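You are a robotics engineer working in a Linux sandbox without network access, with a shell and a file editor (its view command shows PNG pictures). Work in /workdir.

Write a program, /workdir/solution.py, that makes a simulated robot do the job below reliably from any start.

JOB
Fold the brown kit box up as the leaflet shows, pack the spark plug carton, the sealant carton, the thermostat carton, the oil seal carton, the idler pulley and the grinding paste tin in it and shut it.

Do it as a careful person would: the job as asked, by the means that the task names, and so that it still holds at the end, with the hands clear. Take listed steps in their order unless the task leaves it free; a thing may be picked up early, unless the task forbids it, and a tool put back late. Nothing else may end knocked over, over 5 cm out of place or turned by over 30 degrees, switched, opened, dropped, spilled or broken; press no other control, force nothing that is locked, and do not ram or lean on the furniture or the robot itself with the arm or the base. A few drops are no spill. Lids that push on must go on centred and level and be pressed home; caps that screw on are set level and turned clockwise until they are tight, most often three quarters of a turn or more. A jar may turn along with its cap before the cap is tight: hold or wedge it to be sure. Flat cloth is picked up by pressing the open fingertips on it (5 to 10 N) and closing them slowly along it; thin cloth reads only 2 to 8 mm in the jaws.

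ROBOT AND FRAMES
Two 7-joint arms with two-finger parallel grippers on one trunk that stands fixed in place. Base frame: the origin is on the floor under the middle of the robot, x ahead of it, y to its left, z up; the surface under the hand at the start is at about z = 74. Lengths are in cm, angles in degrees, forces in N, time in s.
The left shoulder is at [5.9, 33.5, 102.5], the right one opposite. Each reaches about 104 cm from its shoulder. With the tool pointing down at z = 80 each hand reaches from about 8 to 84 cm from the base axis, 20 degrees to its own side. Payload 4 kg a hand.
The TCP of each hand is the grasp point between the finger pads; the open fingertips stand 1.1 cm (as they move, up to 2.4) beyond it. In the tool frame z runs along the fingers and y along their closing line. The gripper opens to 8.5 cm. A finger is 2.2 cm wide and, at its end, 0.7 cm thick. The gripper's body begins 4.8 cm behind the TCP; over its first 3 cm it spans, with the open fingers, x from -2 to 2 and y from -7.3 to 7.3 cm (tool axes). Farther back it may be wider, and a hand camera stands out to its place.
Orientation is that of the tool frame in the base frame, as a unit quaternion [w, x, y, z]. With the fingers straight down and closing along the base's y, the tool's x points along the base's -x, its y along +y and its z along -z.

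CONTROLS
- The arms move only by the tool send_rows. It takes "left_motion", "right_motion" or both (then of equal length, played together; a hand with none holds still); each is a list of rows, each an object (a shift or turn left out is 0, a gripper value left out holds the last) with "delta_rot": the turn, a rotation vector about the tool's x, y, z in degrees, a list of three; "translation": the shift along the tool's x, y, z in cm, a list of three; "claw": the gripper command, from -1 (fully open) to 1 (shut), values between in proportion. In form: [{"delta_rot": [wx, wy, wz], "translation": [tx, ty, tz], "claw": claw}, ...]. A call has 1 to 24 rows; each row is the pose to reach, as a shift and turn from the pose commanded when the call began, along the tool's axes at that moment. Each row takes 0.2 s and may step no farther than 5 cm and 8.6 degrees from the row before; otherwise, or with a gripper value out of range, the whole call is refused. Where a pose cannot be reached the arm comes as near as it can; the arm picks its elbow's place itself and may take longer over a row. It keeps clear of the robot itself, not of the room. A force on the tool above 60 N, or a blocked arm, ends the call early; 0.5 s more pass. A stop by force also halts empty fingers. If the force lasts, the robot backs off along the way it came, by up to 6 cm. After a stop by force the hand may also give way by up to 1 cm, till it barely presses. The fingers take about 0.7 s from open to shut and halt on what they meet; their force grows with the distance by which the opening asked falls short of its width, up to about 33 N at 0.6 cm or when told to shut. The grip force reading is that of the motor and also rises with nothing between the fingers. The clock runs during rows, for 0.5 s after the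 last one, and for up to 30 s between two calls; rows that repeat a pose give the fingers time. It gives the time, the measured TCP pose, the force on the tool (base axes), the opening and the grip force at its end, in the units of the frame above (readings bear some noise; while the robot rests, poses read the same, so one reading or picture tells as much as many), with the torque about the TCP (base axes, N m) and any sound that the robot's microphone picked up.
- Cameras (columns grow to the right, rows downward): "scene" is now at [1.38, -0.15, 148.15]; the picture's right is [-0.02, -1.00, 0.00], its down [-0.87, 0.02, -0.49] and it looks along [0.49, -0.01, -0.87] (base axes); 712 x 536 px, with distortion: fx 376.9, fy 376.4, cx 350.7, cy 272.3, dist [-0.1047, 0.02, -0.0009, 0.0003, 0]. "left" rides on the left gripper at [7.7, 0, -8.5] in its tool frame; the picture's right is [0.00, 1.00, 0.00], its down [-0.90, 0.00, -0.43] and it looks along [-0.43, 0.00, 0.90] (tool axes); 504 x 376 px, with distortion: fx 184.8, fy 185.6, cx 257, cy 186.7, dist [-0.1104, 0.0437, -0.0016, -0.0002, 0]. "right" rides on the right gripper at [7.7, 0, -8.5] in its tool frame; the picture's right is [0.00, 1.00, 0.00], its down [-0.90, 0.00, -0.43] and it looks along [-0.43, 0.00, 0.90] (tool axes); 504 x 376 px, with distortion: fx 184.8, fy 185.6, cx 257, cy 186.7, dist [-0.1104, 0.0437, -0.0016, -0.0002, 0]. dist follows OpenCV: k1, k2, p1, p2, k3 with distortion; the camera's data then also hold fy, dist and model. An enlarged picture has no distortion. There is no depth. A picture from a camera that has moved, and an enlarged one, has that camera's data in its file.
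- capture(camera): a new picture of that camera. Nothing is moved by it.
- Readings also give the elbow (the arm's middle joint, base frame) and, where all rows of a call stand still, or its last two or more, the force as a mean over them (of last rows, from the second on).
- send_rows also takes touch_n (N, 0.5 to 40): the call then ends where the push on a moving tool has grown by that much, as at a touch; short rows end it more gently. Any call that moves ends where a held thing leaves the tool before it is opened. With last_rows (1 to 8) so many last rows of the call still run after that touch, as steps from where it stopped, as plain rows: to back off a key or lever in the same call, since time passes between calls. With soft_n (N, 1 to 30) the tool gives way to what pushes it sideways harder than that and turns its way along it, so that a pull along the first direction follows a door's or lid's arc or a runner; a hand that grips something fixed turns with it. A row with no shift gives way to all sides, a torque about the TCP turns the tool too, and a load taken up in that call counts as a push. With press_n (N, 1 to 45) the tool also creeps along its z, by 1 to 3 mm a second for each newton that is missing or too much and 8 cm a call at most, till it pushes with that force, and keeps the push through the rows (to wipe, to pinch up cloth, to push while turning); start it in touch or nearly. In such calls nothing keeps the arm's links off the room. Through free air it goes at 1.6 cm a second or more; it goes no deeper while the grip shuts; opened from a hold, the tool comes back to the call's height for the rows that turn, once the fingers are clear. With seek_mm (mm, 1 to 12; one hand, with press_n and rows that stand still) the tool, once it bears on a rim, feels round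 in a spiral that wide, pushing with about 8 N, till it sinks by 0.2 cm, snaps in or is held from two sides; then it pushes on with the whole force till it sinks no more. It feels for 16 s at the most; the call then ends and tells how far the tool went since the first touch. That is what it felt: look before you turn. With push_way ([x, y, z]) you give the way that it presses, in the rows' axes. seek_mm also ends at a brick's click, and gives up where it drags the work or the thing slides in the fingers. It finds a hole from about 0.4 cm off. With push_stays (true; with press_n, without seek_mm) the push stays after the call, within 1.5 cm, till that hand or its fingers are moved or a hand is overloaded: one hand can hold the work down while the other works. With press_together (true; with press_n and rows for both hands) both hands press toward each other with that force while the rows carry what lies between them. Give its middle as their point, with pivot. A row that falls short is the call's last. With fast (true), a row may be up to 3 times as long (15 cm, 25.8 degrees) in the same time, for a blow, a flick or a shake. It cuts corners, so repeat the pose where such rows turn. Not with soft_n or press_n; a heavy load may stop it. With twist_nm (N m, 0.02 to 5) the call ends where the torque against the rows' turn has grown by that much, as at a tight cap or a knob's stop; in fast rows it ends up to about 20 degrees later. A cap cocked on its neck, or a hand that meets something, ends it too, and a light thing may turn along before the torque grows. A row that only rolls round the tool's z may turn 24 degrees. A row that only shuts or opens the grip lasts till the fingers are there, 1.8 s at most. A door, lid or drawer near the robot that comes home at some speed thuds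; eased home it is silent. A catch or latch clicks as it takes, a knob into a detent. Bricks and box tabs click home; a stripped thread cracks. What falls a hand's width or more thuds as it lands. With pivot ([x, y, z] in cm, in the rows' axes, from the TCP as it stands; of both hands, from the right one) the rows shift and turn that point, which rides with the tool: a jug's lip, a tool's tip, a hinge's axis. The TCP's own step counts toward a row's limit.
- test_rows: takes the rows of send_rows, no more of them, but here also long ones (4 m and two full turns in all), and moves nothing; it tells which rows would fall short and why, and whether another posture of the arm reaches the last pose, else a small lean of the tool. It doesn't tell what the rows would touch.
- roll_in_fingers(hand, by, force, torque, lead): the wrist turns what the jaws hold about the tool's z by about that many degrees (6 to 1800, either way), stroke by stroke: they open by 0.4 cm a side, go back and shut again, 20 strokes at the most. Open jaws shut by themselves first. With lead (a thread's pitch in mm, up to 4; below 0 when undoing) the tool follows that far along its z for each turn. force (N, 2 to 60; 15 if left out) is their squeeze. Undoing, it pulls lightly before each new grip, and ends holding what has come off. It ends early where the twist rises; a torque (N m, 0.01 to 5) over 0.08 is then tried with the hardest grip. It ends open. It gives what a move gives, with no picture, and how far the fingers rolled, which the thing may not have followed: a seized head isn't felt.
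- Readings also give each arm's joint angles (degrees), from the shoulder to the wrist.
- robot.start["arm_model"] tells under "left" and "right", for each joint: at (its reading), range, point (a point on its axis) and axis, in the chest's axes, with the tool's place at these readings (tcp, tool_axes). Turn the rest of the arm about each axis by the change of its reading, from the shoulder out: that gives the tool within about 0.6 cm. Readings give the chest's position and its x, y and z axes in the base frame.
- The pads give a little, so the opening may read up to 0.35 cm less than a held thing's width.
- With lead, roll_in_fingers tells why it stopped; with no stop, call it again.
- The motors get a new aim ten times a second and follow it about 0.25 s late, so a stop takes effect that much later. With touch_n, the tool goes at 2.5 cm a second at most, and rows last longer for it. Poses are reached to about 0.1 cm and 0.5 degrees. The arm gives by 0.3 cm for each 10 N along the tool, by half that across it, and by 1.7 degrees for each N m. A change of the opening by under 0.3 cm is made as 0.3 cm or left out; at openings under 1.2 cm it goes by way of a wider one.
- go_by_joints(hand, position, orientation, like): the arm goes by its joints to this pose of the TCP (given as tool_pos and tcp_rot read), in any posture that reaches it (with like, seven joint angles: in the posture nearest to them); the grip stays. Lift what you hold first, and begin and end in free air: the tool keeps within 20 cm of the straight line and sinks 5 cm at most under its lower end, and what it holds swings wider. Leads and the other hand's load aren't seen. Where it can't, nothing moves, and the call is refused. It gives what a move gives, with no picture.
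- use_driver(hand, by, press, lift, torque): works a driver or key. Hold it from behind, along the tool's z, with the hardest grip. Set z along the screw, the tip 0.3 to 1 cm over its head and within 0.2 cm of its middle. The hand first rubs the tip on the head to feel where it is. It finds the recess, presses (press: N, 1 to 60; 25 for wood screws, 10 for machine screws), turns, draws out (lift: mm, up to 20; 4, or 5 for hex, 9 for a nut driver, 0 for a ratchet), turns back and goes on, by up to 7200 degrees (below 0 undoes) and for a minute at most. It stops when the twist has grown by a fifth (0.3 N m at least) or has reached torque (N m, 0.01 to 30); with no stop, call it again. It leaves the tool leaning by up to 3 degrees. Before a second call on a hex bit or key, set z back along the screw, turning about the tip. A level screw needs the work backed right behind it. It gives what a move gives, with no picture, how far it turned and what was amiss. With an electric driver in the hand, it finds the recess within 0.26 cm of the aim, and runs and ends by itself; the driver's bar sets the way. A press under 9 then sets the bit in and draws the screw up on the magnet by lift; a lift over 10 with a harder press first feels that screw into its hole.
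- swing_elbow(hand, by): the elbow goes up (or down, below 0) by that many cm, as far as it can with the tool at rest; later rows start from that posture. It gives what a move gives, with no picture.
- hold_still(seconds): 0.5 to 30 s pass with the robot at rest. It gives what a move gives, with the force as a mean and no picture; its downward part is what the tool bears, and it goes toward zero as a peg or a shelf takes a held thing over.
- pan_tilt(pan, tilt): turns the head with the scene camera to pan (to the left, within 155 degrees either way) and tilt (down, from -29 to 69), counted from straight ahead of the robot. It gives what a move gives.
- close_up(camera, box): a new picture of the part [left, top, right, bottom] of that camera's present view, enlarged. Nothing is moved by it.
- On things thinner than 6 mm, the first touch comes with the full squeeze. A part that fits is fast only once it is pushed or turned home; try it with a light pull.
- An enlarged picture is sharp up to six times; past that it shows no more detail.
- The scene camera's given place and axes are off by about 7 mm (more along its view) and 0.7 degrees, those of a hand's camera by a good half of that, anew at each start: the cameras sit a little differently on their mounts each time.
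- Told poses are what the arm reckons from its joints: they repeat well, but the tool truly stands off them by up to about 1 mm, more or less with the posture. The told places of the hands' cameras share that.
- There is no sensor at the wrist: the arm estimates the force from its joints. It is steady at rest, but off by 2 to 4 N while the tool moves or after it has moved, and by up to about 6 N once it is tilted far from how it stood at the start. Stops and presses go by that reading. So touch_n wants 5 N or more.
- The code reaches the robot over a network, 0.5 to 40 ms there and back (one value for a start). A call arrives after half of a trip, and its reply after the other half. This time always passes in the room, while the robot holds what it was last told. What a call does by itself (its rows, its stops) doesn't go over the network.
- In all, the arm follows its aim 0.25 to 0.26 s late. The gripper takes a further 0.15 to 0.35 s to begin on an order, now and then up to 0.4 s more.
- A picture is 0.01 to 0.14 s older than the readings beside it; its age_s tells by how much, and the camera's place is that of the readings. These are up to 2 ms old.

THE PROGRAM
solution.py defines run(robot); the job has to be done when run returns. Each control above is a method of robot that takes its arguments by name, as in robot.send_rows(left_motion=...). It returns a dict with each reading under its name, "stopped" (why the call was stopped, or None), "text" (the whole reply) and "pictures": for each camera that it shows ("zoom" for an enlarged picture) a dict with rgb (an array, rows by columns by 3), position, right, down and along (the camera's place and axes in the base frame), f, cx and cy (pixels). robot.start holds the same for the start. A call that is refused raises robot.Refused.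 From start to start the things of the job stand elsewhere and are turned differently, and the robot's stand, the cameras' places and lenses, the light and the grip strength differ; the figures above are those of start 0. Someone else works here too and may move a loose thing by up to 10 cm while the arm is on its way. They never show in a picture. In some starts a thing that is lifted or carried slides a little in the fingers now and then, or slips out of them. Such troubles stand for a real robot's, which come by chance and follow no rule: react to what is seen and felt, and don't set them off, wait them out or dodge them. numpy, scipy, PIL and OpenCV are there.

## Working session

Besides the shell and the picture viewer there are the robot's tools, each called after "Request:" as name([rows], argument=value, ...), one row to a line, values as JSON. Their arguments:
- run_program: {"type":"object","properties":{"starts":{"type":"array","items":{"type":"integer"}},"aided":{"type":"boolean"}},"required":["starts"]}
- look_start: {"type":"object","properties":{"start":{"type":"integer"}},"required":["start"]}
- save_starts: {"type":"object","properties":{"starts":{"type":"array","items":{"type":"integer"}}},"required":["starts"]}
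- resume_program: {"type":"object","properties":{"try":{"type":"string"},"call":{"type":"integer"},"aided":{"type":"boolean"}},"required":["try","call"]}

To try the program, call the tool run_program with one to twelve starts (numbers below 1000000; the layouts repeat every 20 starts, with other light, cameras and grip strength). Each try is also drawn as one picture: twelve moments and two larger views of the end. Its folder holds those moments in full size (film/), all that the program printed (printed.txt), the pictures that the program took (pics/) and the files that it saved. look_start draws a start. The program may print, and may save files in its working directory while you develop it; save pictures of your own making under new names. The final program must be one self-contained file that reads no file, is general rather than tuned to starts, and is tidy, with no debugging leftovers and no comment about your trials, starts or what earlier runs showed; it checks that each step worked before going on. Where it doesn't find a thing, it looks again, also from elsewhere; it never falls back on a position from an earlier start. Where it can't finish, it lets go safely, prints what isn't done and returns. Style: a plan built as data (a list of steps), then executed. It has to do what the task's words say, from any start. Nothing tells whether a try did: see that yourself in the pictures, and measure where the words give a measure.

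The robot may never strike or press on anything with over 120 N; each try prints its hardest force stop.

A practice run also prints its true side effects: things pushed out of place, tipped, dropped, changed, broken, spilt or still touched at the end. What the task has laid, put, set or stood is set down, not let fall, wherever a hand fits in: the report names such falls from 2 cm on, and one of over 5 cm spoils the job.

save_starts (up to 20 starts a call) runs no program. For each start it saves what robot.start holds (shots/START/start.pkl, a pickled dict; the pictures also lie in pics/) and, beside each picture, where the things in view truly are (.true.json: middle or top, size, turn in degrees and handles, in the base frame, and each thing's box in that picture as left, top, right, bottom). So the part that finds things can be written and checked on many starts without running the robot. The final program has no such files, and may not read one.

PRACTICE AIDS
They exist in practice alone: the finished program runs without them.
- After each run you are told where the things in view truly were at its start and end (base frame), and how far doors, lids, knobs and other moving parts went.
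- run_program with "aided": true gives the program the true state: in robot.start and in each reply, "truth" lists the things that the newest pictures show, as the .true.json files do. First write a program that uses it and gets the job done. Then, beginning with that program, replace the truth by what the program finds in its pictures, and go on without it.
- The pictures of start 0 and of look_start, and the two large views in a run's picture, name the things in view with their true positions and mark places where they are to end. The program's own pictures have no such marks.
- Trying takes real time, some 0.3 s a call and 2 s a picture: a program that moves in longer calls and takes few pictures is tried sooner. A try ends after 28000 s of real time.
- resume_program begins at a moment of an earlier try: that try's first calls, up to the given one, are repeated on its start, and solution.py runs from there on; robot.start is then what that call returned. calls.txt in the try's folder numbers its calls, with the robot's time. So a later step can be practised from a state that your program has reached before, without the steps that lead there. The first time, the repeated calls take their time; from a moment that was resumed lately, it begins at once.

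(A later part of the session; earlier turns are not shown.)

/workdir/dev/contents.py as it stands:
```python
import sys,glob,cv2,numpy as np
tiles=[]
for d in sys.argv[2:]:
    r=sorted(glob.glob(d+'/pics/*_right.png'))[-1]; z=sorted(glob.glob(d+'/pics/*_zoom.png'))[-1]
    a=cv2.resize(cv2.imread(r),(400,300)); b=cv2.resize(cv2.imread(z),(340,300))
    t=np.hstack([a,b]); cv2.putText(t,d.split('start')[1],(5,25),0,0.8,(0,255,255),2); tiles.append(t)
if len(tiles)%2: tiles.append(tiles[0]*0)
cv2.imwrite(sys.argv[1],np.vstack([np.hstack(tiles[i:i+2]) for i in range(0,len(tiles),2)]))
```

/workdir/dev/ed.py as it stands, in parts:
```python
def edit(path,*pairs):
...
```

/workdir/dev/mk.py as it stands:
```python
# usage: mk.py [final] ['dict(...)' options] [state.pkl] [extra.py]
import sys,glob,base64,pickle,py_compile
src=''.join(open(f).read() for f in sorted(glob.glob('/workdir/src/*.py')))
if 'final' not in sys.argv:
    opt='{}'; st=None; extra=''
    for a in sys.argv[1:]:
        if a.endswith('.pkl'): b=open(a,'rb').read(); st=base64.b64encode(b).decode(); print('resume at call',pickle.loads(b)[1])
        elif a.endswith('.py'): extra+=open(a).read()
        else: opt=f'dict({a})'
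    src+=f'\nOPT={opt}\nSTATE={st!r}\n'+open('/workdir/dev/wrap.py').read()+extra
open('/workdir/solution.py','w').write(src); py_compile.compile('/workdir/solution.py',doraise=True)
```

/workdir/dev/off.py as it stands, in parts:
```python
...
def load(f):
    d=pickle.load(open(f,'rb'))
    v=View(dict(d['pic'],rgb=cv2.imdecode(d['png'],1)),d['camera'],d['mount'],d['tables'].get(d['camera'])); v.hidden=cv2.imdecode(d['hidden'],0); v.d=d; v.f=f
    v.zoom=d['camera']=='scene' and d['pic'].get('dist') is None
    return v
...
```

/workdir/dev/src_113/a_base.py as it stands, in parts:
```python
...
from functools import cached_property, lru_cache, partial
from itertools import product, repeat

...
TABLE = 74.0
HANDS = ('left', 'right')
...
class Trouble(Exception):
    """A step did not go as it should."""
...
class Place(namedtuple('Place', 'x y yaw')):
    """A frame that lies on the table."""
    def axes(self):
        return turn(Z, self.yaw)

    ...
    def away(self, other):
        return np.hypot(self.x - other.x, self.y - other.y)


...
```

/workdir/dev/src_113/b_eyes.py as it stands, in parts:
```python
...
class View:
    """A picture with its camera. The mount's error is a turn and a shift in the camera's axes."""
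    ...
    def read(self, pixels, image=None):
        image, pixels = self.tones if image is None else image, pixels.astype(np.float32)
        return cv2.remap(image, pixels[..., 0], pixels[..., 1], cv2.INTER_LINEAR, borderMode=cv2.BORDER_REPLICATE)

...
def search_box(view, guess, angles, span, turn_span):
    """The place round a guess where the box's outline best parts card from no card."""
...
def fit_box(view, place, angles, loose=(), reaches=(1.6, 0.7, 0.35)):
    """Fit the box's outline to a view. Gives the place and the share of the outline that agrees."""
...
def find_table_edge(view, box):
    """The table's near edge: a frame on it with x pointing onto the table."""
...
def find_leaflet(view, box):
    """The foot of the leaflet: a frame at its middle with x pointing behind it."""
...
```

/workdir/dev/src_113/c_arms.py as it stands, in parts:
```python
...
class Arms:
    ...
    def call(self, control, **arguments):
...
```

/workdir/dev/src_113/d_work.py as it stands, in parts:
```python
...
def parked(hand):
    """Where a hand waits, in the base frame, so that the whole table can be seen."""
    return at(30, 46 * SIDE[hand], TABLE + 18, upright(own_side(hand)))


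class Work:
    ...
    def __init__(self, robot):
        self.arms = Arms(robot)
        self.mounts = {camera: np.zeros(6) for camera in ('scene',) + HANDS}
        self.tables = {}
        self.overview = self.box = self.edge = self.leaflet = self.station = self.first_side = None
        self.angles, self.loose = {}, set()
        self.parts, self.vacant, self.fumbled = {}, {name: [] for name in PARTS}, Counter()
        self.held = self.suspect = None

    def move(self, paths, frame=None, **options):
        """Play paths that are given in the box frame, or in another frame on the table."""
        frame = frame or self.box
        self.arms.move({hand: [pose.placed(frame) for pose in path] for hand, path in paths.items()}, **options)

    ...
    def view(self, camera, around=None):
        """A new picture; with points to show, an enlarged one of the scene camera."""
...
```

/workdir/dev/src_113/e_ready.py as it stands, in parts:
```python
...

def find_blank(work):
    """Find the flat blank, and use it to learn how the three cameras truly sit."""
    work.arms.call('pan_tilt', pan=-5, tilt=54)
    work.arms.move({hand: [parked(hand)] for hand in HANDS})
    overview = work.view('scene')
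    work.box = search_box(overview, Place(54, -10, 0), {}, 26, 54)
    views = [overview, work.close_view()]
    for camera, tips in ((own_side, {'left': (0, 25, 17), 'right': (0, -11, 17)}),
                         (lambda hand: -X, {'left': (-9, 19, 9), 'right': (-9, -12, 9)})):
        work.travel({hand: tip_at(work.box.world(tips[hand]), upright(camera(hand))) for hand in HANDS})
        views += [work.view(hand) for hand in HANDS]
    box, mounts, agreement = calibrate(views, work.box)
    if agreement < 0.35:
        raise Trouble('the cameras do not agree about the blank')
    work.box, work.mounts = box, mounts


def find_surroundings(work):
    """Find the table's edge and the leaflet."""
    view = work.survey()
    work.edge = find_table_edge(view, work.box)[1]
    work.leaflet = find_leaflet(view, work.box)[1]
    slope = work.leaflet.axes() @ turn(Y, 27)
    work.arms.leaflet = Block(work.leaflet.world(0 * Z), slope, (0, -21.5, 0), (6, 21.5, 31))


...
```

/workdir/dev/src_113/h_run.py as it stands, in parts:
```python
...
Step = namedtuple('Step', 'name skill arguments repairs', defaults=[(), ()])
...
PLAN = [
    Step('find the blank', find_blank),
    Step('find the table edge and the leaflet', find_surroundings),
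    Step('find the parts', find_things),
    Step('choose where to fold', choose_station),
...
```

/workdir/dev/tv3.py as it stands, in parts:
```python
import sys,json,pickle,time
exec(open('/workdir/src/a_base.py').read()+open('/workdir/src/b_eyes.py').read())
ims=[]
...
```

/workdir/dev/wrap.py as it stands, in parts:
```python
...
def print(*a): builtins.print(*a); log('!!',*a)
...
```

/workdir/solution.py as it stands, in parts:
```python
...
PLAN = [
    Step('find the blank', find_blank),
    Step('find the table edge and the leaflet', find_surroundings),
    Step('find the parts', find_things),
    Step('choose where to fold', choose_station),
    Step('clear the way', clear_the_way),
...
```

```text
truly, at the end (base frame, cm): brown kit box middle [56.7, -15.8, 74.1], turned 2.0 degrees; spark plug carton middle [50.3, -13.0, 75.5], turned -88.0 degrees; brown kit box wall top middle [56.9, -23.7, 79.5], turned to 81.0 degrees (shut 90.0, open 0.0); brown kit box front wall middle [56.9, -24.0, 76.8], turned to 89.5 degrees (shut 90.0, open 0.0); brown kit box inner wall middle [56.9, -23.3, 77.0], turned to 98.2 degrees (shut 90.0, open 0.0); brown kit box lid flap middle [56.9, -22.9, 77.0], turned to 89.2 degrees (shut 90.0, open 0.0); brown kit box left front ear middle [49.2, -23.9, 76.8], turned to 89.6 degrees (shut 90.0, open 0.0); brown kit box lid middle [56.7, -15.3, 79.3], turned to 91.0 degrees (shut 90.0, open 0.0); brown kit box left lid wing middle [46.5, -15.9, 77.3], turned to 89.2 degrees (shut 90.0, open 0.0); brown kit box right lid wing middle [66.9, -15.3, 77.3], turned to 90.6 degrees (shut 90.0, open 0.0); brown kit box left side middle [46.0, -16.1, 76.8], turned to 89.3 degrees (shut 90.0, open 0.0); brown kit box right side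 middle [67.4, -15.5, 76.8], turned to 89.3 degrees (shut 90.0, open 0.0); brown kit box back wall middle [56.5, -7.6, 76.8], turned to 89.9 degrees (shut 90.0, open 0.0); brown kit box left back ear middle [48.7, -8.2, 76.8], turned to 89.6 degrees (shut 90.0, open 0.0); short boot middle [58.8, -75.2, 74.9], turned -180.0 degrees; leaflet middle [97.1, -21.9, 87.3], turned -98.0 degrees
truly, parts that move: brown kit box lid flap turns from 90 (shut) to 0 (open) degrees: 0 at the start, -1.4 to 116.7 on the way, 89.2 at the end; brown kit box lid turns from 90 (shut) to 0 (open) degrees: 0 at the start, -1 to 91 on the way, 91 at the end; brown kit box left lid wing turns from 90 (shut) to 0 (open) degrees: 0 at the start, 0 to 158.3 on the way, 89.2 at the end; brown kit box back wall turns from 90 (shut) to 0 (open) degrees: -0 at the start, -0.1 to 90.5 on the way, 89.9 at the end; brown kit box right lid wing turns from 90 (shut) to 0 (open) degrees: 0 at the start, 0 to 160.5 on the way, 90.6 at the end; brown kit box left back ear turns from 90 (shut) to 0 (open) degrees: 0 at the start, -77.9 to 158.2 on the way, 89.6 at the end; brown kit box left front ear turns from 90 (shut) to 0 (open) degrees: -0 at the start, -77.9 to 160 on the way, 89.6 at the end; brown kit box right back ear turns from 90 (shut) to 0 (open) degrees: 0 at the start, -74.3 to 159.9 on the way, 88.2 at the end
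The box is folded, packed and shut.

start 219: the program ran to its end; ended at 685 s after 349 calls; force stops 0; side effects: none; picture: runs/115_start219/film.png
truly, at the start (base frame, cm): brown kit box middle [54.2, -25.7, 74.1], turned 7.0 degrees; spark plug carton middle [71.6, 24.4, 75.2], turned 169.0 degrees; brown kit box inside top [54.2, -25.5, 74.3], turned 7.0 degrees; sealant carton middle [58.5, 17.1, 75.1], turned 33.0 degrees; thermostat carton middle [69.5, -53.6, 75.4], turned 145.0 degrees; oil seal carton middle [46.5, -56.5, 74.9], turned 161.0 degrees; idler pulley middle [59.3, -52.8, 75.2], turned 126.0 degrees; grinding paste tin middle [47.5, 26.3, 75.2], turned 91.0 degrees; brown kit box front wall middle [55.5, -36.5, 74.1], turned to -0.0 degrees (shut 90.0, open 0.0); brown kit box wall top middle [55.9, -39.4, 74.1], turned to -0.0 degrees (shut 90.0, open 0.0); brown kit box inner wall middle [56.2, -42.3, 74.1], turned to -0.0 degrees (shut 90.0, open 0.0); brown kit box left front ear middle [42.3, -38.0, 74.1], turned to -0.0 degrees (shut 90.0, open 0.0); brown kit box left side middle [41.0, -27.3, 74.1], turned to 0.0 degrees (shut 90.0, open 0.0); brown kit box lid flap middle [50.4, 5.0, 74.1], turned to 0.0 degrees (shut 90.0, open 0.0); brown kit box right front ear middle [68.7, -34.8, 74.1], turned to -0.0 degrees (shut 90.0, open 0.0); brown kit box lid middle [51.6, -4.7, 74.1], turned to 0.0 degrees (shut 90.0, open 0.0)
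truly, at the end (base frame, cm): brown kit box middle [53.1, -15.8, 74.1], turned 4.0 degrees; brown kit box wall top middle [53.7, -23.7, 79.5], turned to 82.8 degrees (shut 90.0, open 0.0); brown kit box front wall middle [53.7, -24.0, 76.8], turned to 89.5 degrees (shut 90.0, open 0.0); brown kit box inner wall middle [53.7, -23.3, 76.9], turned to 96.3 degrees (shut 90.0, open 0.0); brown kit box lid flap middle [53.7, -22.9, 77.0], turned to 87.4 degrees (shut 90.0, open 0.0); brown kit box left front ear middle [46.0, -24.2, 76.8], turned to 89.6 degrees (shut 90.0, open 0.0); brown kit box lid middle [53.1, -15.2, 79.3], turned to 92.5 degrees (shut 90.0, open 0.0); brown kit box left lid wing middle [43.0, -16.2, 77.3], turned to 90.7 degrees (shut 90.0, open 0.0); brown kit box right lid wing middle [63.2, -14.7, 77.3], turned to 90.9 degrees (shut 90.0, open 0.0); brown kit box left side middle [42.5, -16.6, 76.8], turned to 89.4 degrees (shut 90.0, open 0.0); brown kit box right side middle [63.8, -15.0, 76.8], turned to 89.4 degrees (shut 90.0, open 0.0); brown kit box back wall middle [52.5, -7.6, 76.8], turned to 88.3 degrees (shut 90.0, open 0.0); brown kit box left back ear middle [44.8, -8.6, 76.8], turned to 89.5 degrees (shut 90.0, open 0.0); leaflet middle [85.6, -29.0, 87.3], turned -88.0 degrees; short boot middle [53.7, -80.2, 74.9], turned -180.0 degrees
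truly, parts that move: brown kit box front wall turns from 90 (shut) to 0 (open) degrees: -0 at the start, -0.1 to 90.5 on the way, 89.5 at the end; brown kit box wall top turns from 90 (shut) to 0 (open) degrees: -0 at the start, -0 to 83.1 on the way, 82.8 at the end; brown kit box inner wall turns from 90 (shut) to 0 (open) degrees: -0 at the start, -0 to 130.4 on the way, 96.3 at the end; brown kit box left front ear turns from 90 (shut) to 0 (open) degrees: -0 at the start, -78.5 to 158.6 on the way, 89.6 at the end; brown kit box left side turns from 90 (shut) to 0 (open) degrees: 0 at the start, 0 to 161.1 on the way, 89.4 at the end; brown kit box lid flap turns from 90 (shut) to 0 (open) degrees: 0 at the start, -1.4 to 116.8 on the way, 87.4 at the end; brown kit box right front ear turns from 90 (shut) to 0 (open) degrees: -0 at the start, -75.1 to 158.3 on the way, 89.6 at the end; brown kit box lid turns from 90 (shut) to 0 (open) degrees: 0 at the start, -0.9 to 92.5 on the way, 92.5 at the end
pack the spark plug carton: the fingers hold 1.2 cm, which is not the spark plug carton
The box is folded, packed and shut.
```

```bash
cd /workdir; python3 dev/contents.py /tmp/a.png runs/115_start21*; for s in 214 215 217 219; do echo == $s; cat runs/115_start$s/printed.txt; done; ls runs/115_start214/pics | grep png | sed -n 28,60p | tr '\n' ' '; sed -n 100,165p runs/115_start214/calls.txt | tr '\n' ';'
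```

```text
== 214
fold the back wall up: the flap is not in the fingers
fold the near wing: the near wing stands at -1 degrees
The box is folded, packed and shut.
== 215
pack the oil seal carton: the fingers hold 0.0 cm, which is not the oil seal carton
The box is folded, packed and shut.
== 217
pack the idler pulley: the fingers hold 2.0 cm, which is not the idler pulley
The box is folded, packed and shut.
== 219
pack the spark plug carton: the fingers hold 1.2 cm, which is not the spark plug carton
The box is folded, packed and shut.
090_zoom.png 098_zoom.png 099_right.png 101_zoom.png 108_zoom.png 109_left.png 111_zoom.png 119_zoom.png 120_left.png 122_zoom.png 143_zoom.png 144_right.png 146_zoom.png 153_zoom.png 163_scene.png 164_zoom.png 166_zoom.png 173_zoom.png 182_zoom.png 183_left.png 186_zoom.png 195_zoom.png 196_left.png 202_scene.png 203_zoom.png 205_zoom.png 211_zoom.png 213_zoom.png 222_zoom.png 223_left.png 225_zoom.png 234_zoom.png 235_left.png 100 224.1 s close_up;101 227.6 s send_rows;102 228.9 s send_rows;103 233.1 s send_rows;104 235.6 s send_rows;105 239.5 s send_rows;106 242.5 s send_rows;107 246.4 s send_rows;108 248.7 s send_rows;109 250.7 s send_rows;110 252.4 s send_rows;111 253.9 s send_rows;112 256.3 s send_rows;113 258.4 s send_rows;114 259.7 s send_rows;115 261.0 s send_rows;116 262.9 s send_rows;117 266.2 s send_rows;118 266.2 s close_up;119 266.3 s capture;120 270.1 s send_rows;121 270.2 s close_up;122 273.8 s send_rows;123 275.1 s send_rows;124 279.2 s send_rows;125 280.2 s send_rows;126 282.3 s send_rows;127 282.3 s close_up;128 285.9 s send_rows;129 287.2 s send_rows;130 290.3 s send_rows;131 291.9 s hold_still;132 294.3 s send_rows;133 296.0 s send_rows;134 301.1 s send_rows;135 303.4 s send_rows;136 303.5 s capture;137 303.5 s close_up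;138 317.6 s send_rows;139 317.6 s close_up;140 321.2 s send_rows;141 322.5 s send_rows;142 326.7 s send_rows;143 328.3 s send_rows;144 331.2 s send_rows;145 331.2 s close_up;146 334.8 s send_rows;147 336.2 s send_rows;148 339.3 s send_rows;149 342.8 s send_rows;150 348.1 s send_rows;151 351.4 s send_rows;152 356.9 s send_rows;153 356.9 s close_up;154 357.0 s capture;155 360.4 s send_rows;156 360.5 s close_up;157 364.0 s send_rows;158 365.4 s send_rows;159 369.5 s send_rows;160 372.1 s send_rows;161 377.4 s send_rows;162 378.7 s send_rows;163 382.2 s send_rows;164 382.2 s close_up;165 382.3 s capture;
```

View /tmp/a.png

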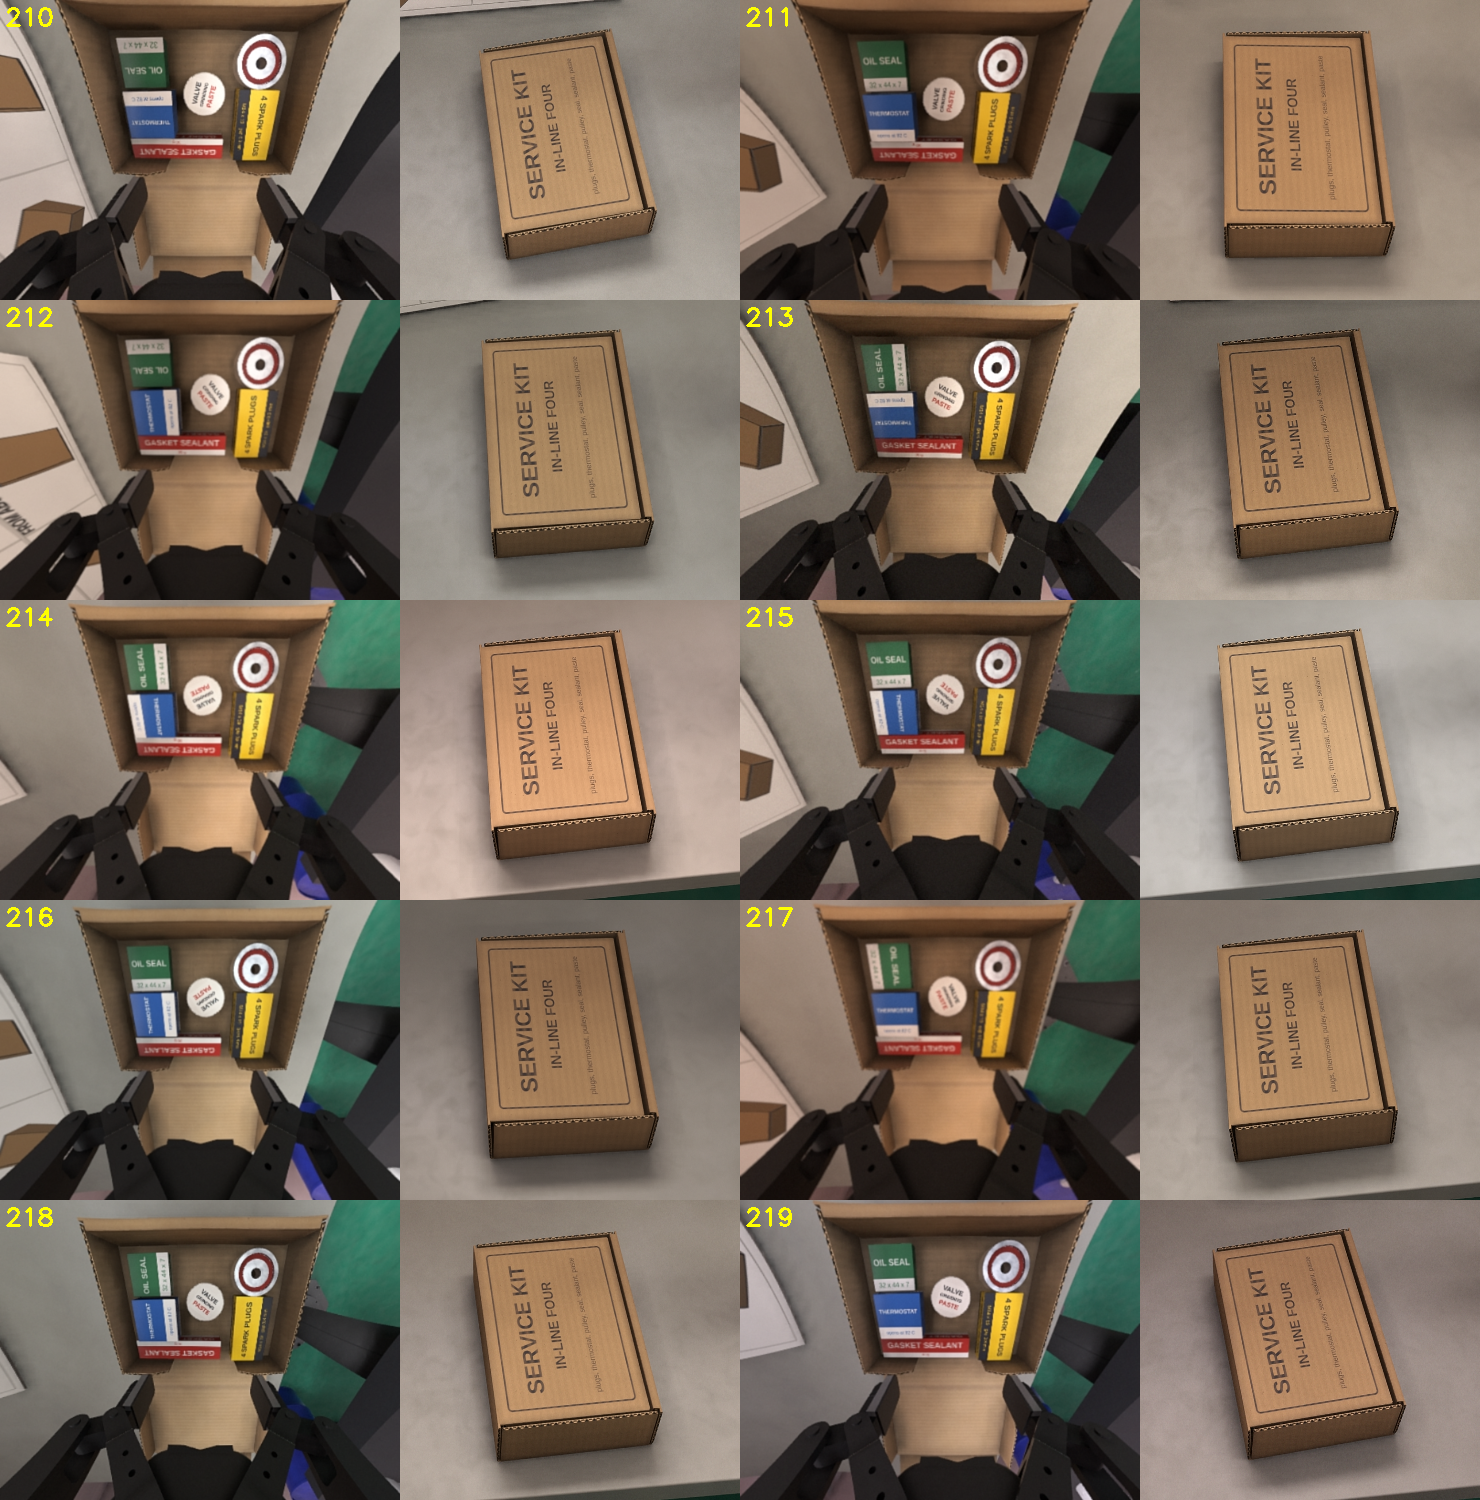

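```bash
cd /workdir; python3 - <<'E'
import cv2,numpy as np,glob,re
def tile(f):
    t=cv2.resize(cv2.imread(f),(380,290)); cv2.putText(t,f.split('start')[1].replace('/pics/',' ')[:-4],(5,22),0,0.65,(0,255,255),2); return t
fs=[f'runs/115_start214/pics/{n}.png' for n in '146_zoom 153_zoom 164_zoom 173_zoom 182_zoom 186_zoom 195_zoom 196_left 202_scene 205_zoom 211_zoom 222_zoom'.split()]
cv2.imwrite('/tmp/a.png',np.vstack([np.hstack([tile(f) for f in fs[i:i+4]]) for i in (0,4,8)]))
rows=[]
for d in ['114_start205','115_start215','115_start217','115_start219']:
    calls=[l.split() for l in open(f'runs/{d}/calls.txt') if l[0].isdigit()]
    h=[int(c[0]) for c in calls if c[-1]=='hold_still'][0]
    k=sum(c[-1] in('capture','close_up') for c in calls if int(c[0])<h)
    pics=[p for p in sorted(glob.glob(f'runs/{d}/pics/*.png')) if not p.split('/')[-1].startswith('000')]
    print(d,h,k,[p.split('/')[-1] for p in pics[k-3:k+6]])
    rows.append(np.hstack([tile(pics[i]) for i in (k-2,k-1,k+1,k+3)]))
cv2.imwrite('/tmp/b.png',np.vstack(rows))
E
```

```text
114_start205 221 63 ['249_right.png', '252_right.png', '253_zoom.png', '261_scene.png', '262_zoom.png', '264_right.png', '266_right.png', '268_right.png', '269_zoom.png']
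115_start215 234 67 ['261_right.png', '264_right.png', '265_zoom.png', '275_scene.png', '276_zoom.png', '278_right.png', '280_right.png', '282_right.png', '283_zoom.png']
115_start217 265 75 ['294_right.png', '297_right.png', '298_zoom.png', '308_scene.png', '309_zoom.png', '311_right.png', '313_right.png', '323_scene.png', '324_zoom.png']
115_start219 178 51 ['200_left.png', '202_left.png', '203_zoom.png', '214_scene.png', '215_zoom.png', '217_left.png', '219_left.png', '221_left.png', '222_zoom.png']
```

View /tmp/a.png

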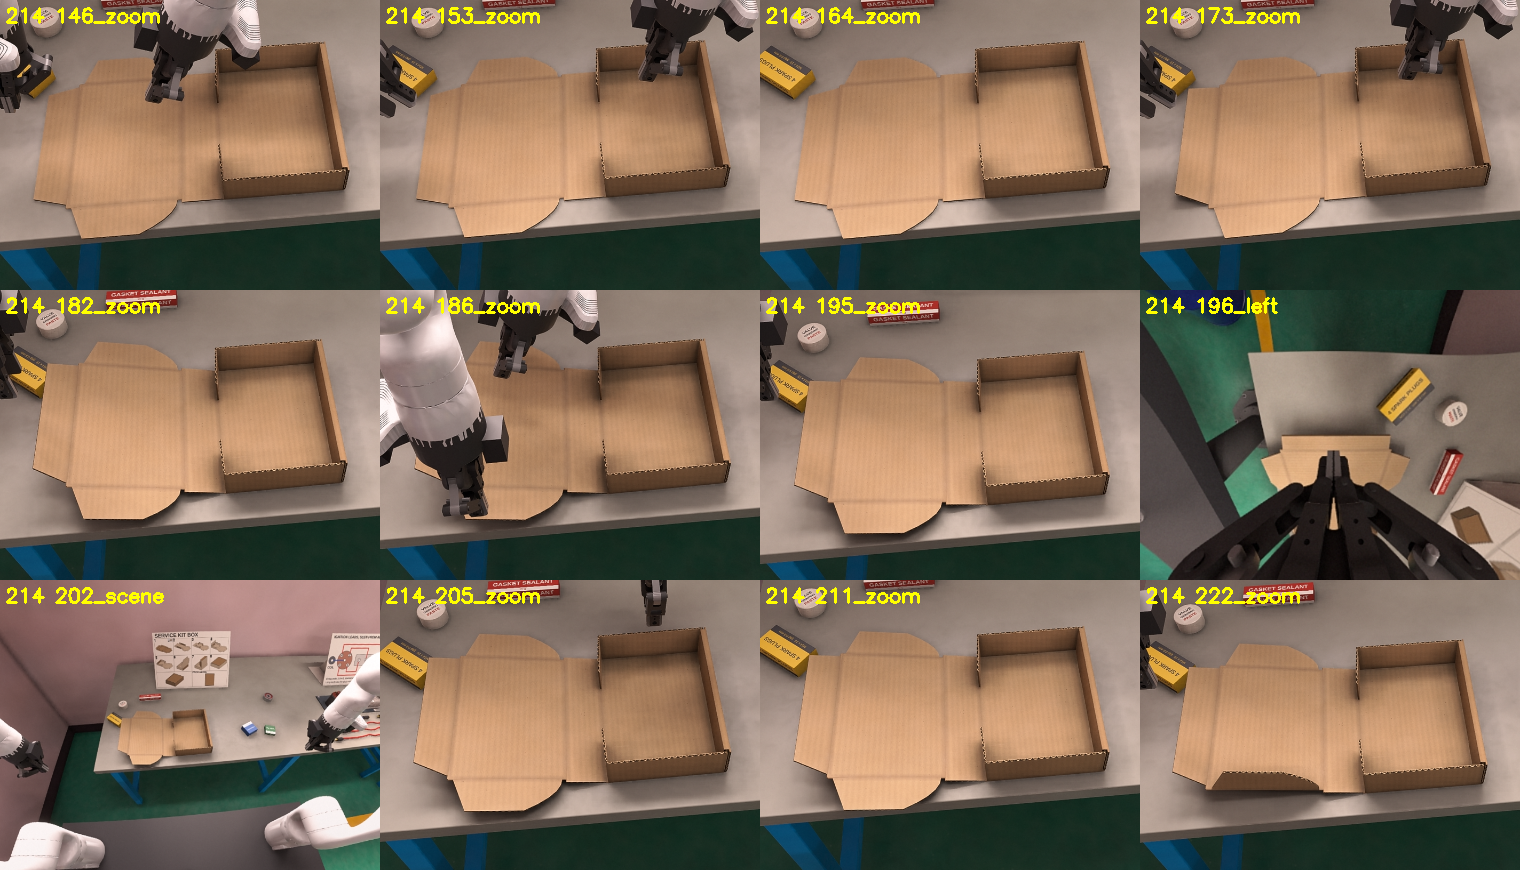

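View /tmp/b.png

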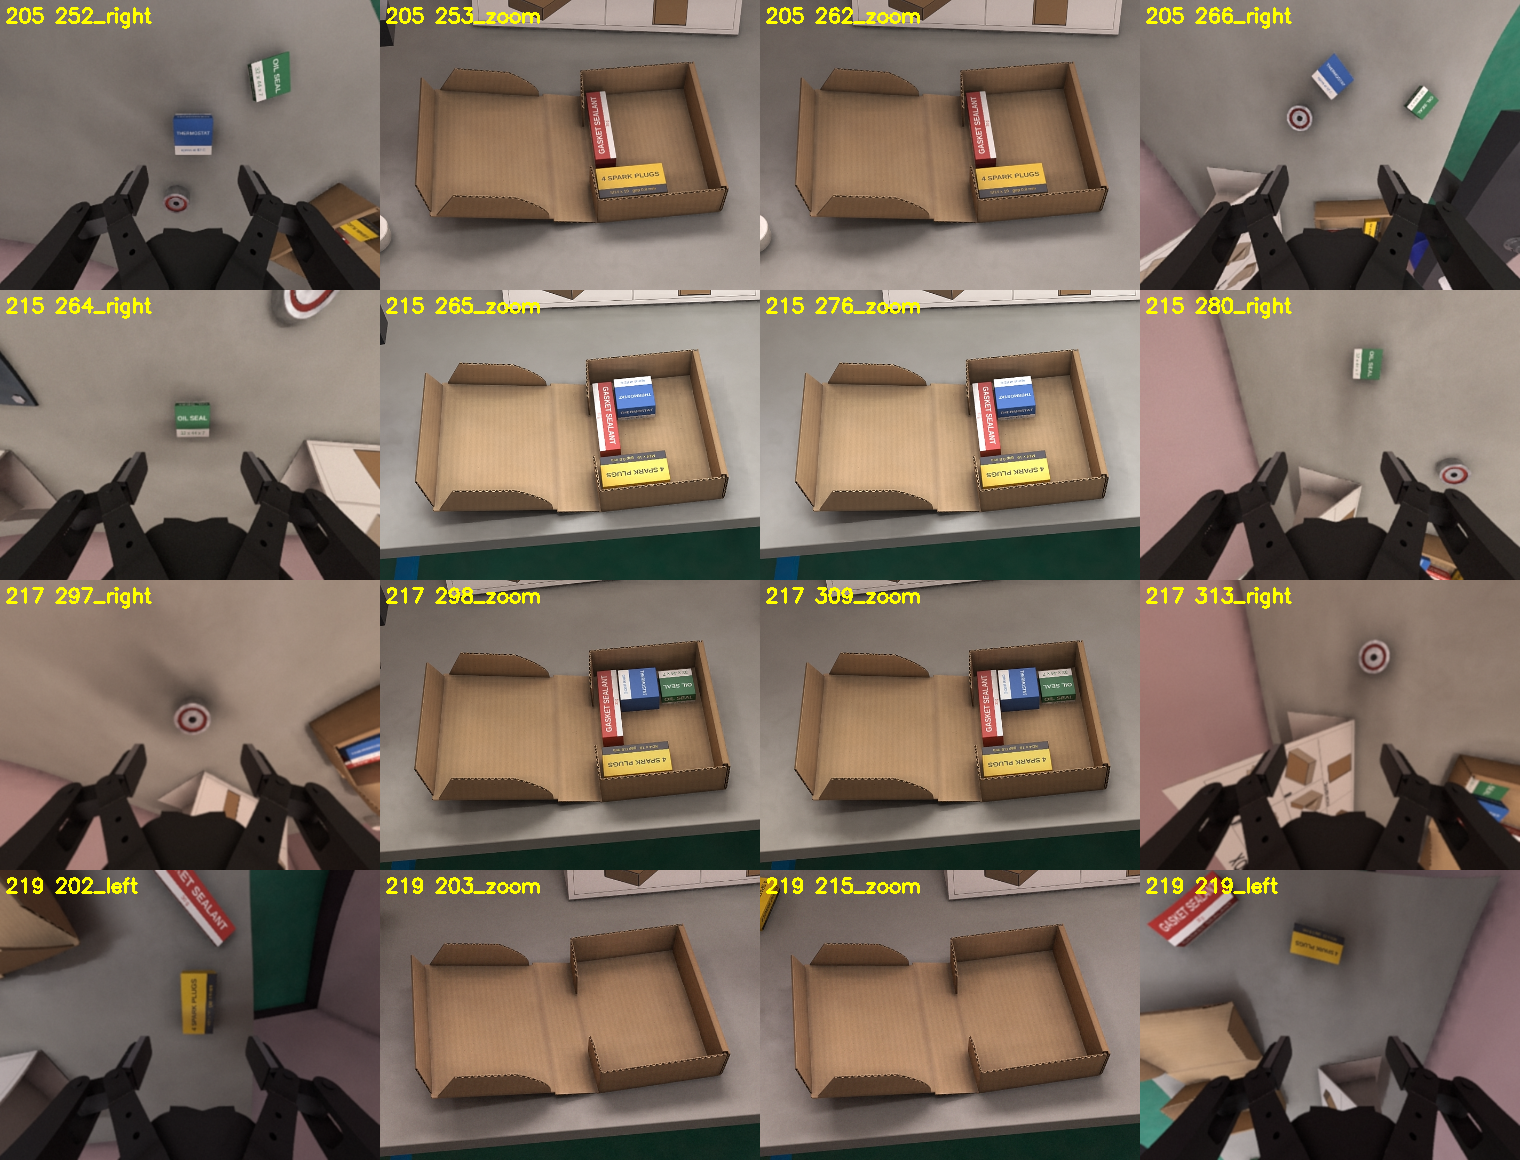

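```bash
cd /workdir; cp solution.py dev/final_115.py; rm -rf dev/src_115; cp -r src dev/src_115; cat dev/off.py | head -40; ls runs/115_start214/pics | head -24 | tr '\n' ' '; cat runs/115_start214/pics/$(ls runs/115_start214/pics | grep scene.json | sed -n 2p); ls -d runs/*_start* | wc -l; ls dev | tr '\n' ' '
```

```text
# offline helpers: exec the source, load saved views
import glob,pickle,sys,time
exec(''.join(open(f).read() for f in sorted(glob.glob('/workdir/src/*.py'))))
np.set_printoptions(precision=2,suppress=True,linewidth=200)
def load(f):
    d=pickle.load(open(f,'rb'))
    v=View(dict(d['pic'],rgb=cv2.imdecode(d['png'],1)),d['camera'],d['mount'],d['tables'].get(d['camera'])); v.hidden=cv2.imdecode(d['hidden'],0); v.d=d; v.f=f
    v.zoom=d['camera']=='scene' and d['pic'].get('dist') is None
    return v
def files(*pats): return [f for p in pats for f in sorted(glob.glob(f'/workdir/runs/{p}/view*.pkl'))]
def bgr(v): return np.ascontiguousarray(np.asarray(v.picture['rgb'])[...,::-1])
000_left.json 000_left.png 000_right.json 000_right.png 000_scene.json 000_scene.png 009_scene.json 009_scene.png 010_zoom.json 010_zoom.png 012_left.json 012_left.png 013_right.json 013_right.png 016_left.json 016_left.png 017_right.json 017_right.png 019_scene.json 019_scene.png 021_scene.json 021_scene.png 022_zoom.json 022_zoom.png {"position": [2.16, -0.69, 149.0], "right": [-0.0883, -0.9961, 0.0], "down": [-0.8062, 0.0715, -0.5873], "along": [0.585, -0.0519, -0.8094], "f": 349.6, "cx": 350.7, "cy": 272.3, "fy": 349.1, "dist": [-0.1047, 0.02, -0.0009, 0.0003, 0], "model": "radial", "age_s": 0.05}258
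arm_const.py cond.py contents.py dry.py e1.py e10.py e11.py e12.py e13.py e14.py e15.py e16.py e17.py e2.py e3.py e4.py e5.py e6.py e7.py e8.py e9.py ed.py fake.py final_066.py final_082.py final_115.py home.py job0.py job1.py lib.py log.sh mk.py mk.sh n1.py n2.py n3.py off.py pack.py pack2.py pack3.py reach1.py reach2.py show.py src_082 src_092 src_101 src_103 src_106 src_113 src_115 sweep.py t1.py t10.py t11.py t12.py t2.py t3.py t4.py t5.py t5s.py t6.py t7.py t8.py t9.py tops.py tum.sh tv.py tv2.py tv3.py u1.py u2.py wrap.py x1.py x_drop.py x_far.py x_latch.py x_log.py x_shut.py 
```

```bash
cd /workdir; cat > dev/thr.py <<'E'
exec(open('/workdir/dev/off.py').read())
import json,os
from multiprocessing import Pool
cv2.setNumThreads(1)
def pic(f):
    d=json.load(open(f[:-3]+'json')); d['rgb']=cv2.imread(f)[...,::-1]; return d
def one(d):
    try:
        fs=[f for f in sorted(glob.glob(d+'/pics/*_scene.png')) if not f.split('/')[-1].startswith('000')]
        if not fs or int(fs[0].split('/')[-1][:3])>14: return None
        v=View(pic(fs[0]),'scene',np.zeros(6))
        g=search_box(v,Place(54,-10,0),{},26,54); p,a=fit_box(v,g,{})
        w=search_box(v,Place(g.x,g.y+(-62 if g.y>-10 else 62),0),{},12,54); aw=fit_box(v,w,{})[1]
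        return d.split('/')[-1],a,aw,find_table_edge(v,p)[0],find_leaflet(v,p)[0],find_leaflet(v,p._replace(x=p.x-38))[0]
    except Exception as e: return None
ds=sorted(glob.glob('/workdir/runs/*_start*')); ds=[d for d in ds if os.path.isdir(d+'/pics')]
with Pool(2) as P: R=[r for r in P.map(one,ds) if r]
print(len(ds),len(R)); A=np.array([r[1:] for r in R])
for i,n in enumerate(['agree','agree wrong','edge','leaflet','leaflet wrong']): print(n,np.percentile(A[:,i],[0,1,5,50,95,100]).round(3).tolist(),R[A[:,i].argmin()][0])
E
time OMP_NUM_THREADS=1 python3 dev/thr.py
```

```text
249 170
agree [0.343, 0.368, 0.436, 0.723, 0.984, 0.992] 075_start158
agree wrong [0.0, 0.0, 0.0, 0.0, 0.0, 0.0] 058_start0
edge [0.214, 0.243, 0.284, 0.483, 0.635, 0.661] 080_start174
leaflet [0.147, 0.18, 0.303, 0.349, 0.35, 0.35] 106_start336
leaflet wrong [0.101, 0.131, 0.184, 0.35, 0.35, 0.35] 075_start153
real	2m41.236s
user	4m41.493s
sys	0m5.100s
```

```bash
cd /workdir; python3 - <<'E'
exec(open('dev/ed.py').read())
edit('src/a_base.py',("from itertools import product, repeat","from itertools import cycle, product, repeat"))
edit('src/d_work.py',("        self.tables = {}\n","        self.tables, self.pans = {}, cycle((-5, 7, -17))\n"))
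edit('src/e_ready.py',
('''def find_blank(work):
    """Find the flat blank, and use it to learn how the three cameras truly sit."""
    work.arms.call('pan_tilt', pan=-5, tilt=54)
    work.arms.move({hand: [parked(hand)] for hand in HANDS})
    overview = work.view('scene')
    work.box = search_box(overview, Place(54, -10, 0), {}, 26, 54)
''','''def turn_head(work):
    """Turn the head to the table, another way each time."""
    work.arms.call('pan_tilt', pan=next(work.pans), tilt=54)


def find_blank(work):
    """Find the flat blank round where the head looks, and use it to learn how the three cameras truly sit."""
    work.arms.move({hand: [parked(hand)] for hand in HANDS})
    overview = work.view('scene')
    eye, along = overview.eye(), overview.axes[:, 2]
    x, y, _ = eye + along * (TABLE - eye[2]) / along[2]
    guess = search_box(overview, Place(x, y, 0), {}, 30, 54)
    if fit_box(overview, guess, {})[1] < 0.15:
        raise Trouble('the blank is not to be seen')
    work.box = guess
'''),
('''    work.edge = find_table_edge(view, work.box)[1]
    work.leaflet = find_leaflet(view, work.box)[1]
''','''    edge_contrast, work.edge = find_table_edge(view, work.box)
    leaflet_contrast, work.leaflet = find_leaflet(view, work.box)
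    if min(edge_contrast, leaflet_contrast) < 0.05:
        raise Trouble('the table edge or the leaflet is not to be seen')
'''))
edit('src/h_run.py',
("""    Step('find the blank', find_blank),
    Step('find the table edge and the leaflet', find_surroundings),
""","""    Step('look at the table', turn_head),
    Step('find the blank', find_blank, (), (turn_head,)),
    Step('find the table edge and the leaflet', find_surroundings, (), (turn_head,)),
"""))
E
cat > dev/thr2.py <<'E'
exec(open('/workdir/dev/off.py').read())
import json,os
from multiprocessing import Pool
cv2.setNumThreads(1)
def pic(f):
    d=json.load(open(f[:-3]+'json')); d['rgb']=cv2.imread(f)[...,::-1]; return d
def one(d):
    fs=[f for f in sorted(glob.glob(d+'/pics/*_scene.png')) if not f.split('/')[-1].startswith('000')]
    if not fs or int(fs[0].split('/')[-1][:3])>14: return None
    v=View(pic(fs[0]),'scene',np.zeros(6))
    g=search_box(v,Place(54,-10,0),{},26,54); p,a=fit_box(v,g,{})
    eye,along=v.eye(),v.axes[:,2]; x,y,_=eye+along*(TABLE-eye[2])/along[2]
    h=search_box(v,Place(x,y,0),{},30,54); q,b=fit_box(v,h,{})
    return d.split('/')[-1],a,b,p.away(q),abs(p.yaw-q.yaw),h.away(q),g.away(p)
ds=[d for d in sorted(glob.glob('/workdir/runs/*_start*')) if os.path.isdir(d+'/pics')]
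with Pool(2) as P: R=[r for r in P.map(one,ds) if r]
print(len(R)); A=np.array([r[1:] for r in R])
for i,n in enumerate(['old agree','new agree','apart','yaw apart','new guess off','old guess off']): print(n,np.percentile(A[:,i],[0,1,5,50,95,100]).round(3).tolist())
E
OMP_NUM_THREADS=1 python3 dev/thr2.py; awk 'length>120' src/*.py; grep -n "PLAN\|pickle" dev/wrap.py | cut -c1-200
```

```text
170
old agree [0.343, 0.368, 0.436, 0.723, 0.984, 0.992]
new agree [0.351, 0.369, 0.437, 0.723, 0.984, 0.992]
apart [0.0, 0.0, 0.0, 0.001, 0.007, 0.589]
yaw apart [0.0, 0.0, 0.0, 0.001, 0.009, 0.075]
new guess off [0.018, 0.031, 0.087, 0.407, 0.752, 1.017]
old guess off [0.012, 0.013, 0.139, 0.404, 0.757, 1.019]
3:import pickle, builtins, base64, time as _time
47:        pickle.dump(dict(pic=pic,png=cv2.imencode('.png',np.asarray(v.picture['rgb']))[1],hidden=cv2.imencode('.png',v.hidden)[1],camera=camera,mount=v.mount,step=_st['step'],box=self.box and tuple
117:        first,n,s=pickle.loads(base64.b64decode(STATE)); _st['n']=n
122:    for number,step in enumerate(PLAN):
125:        pickle.dump((number,_st['n'],_pack_state(work)),open(f'state{number:02}.pkl','wb')); _st['step']=step.name; _st.pop('jm',0); _st.pop('fm',0)
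```

```bash
cd /workdir; python3 dev/mk.py final; cat >> solution.py <<'E'


_fails = [0]
def _blind(work):
    n = 1 if work.arms.robot.start['left_tool_pos'][0] * 100 % 2 < 1 else 2
    if _fails[0] < n:
        _fails[0] += 1
        raise Trouble(f'test hook, miss {_fails[0]} of {n}')
    find_blank(work)
PLAN[1] = PLAN[1]._replace(skill=_blind)
E
python3 -m py_compile solution.py && echo ok
```

```text
ok
```

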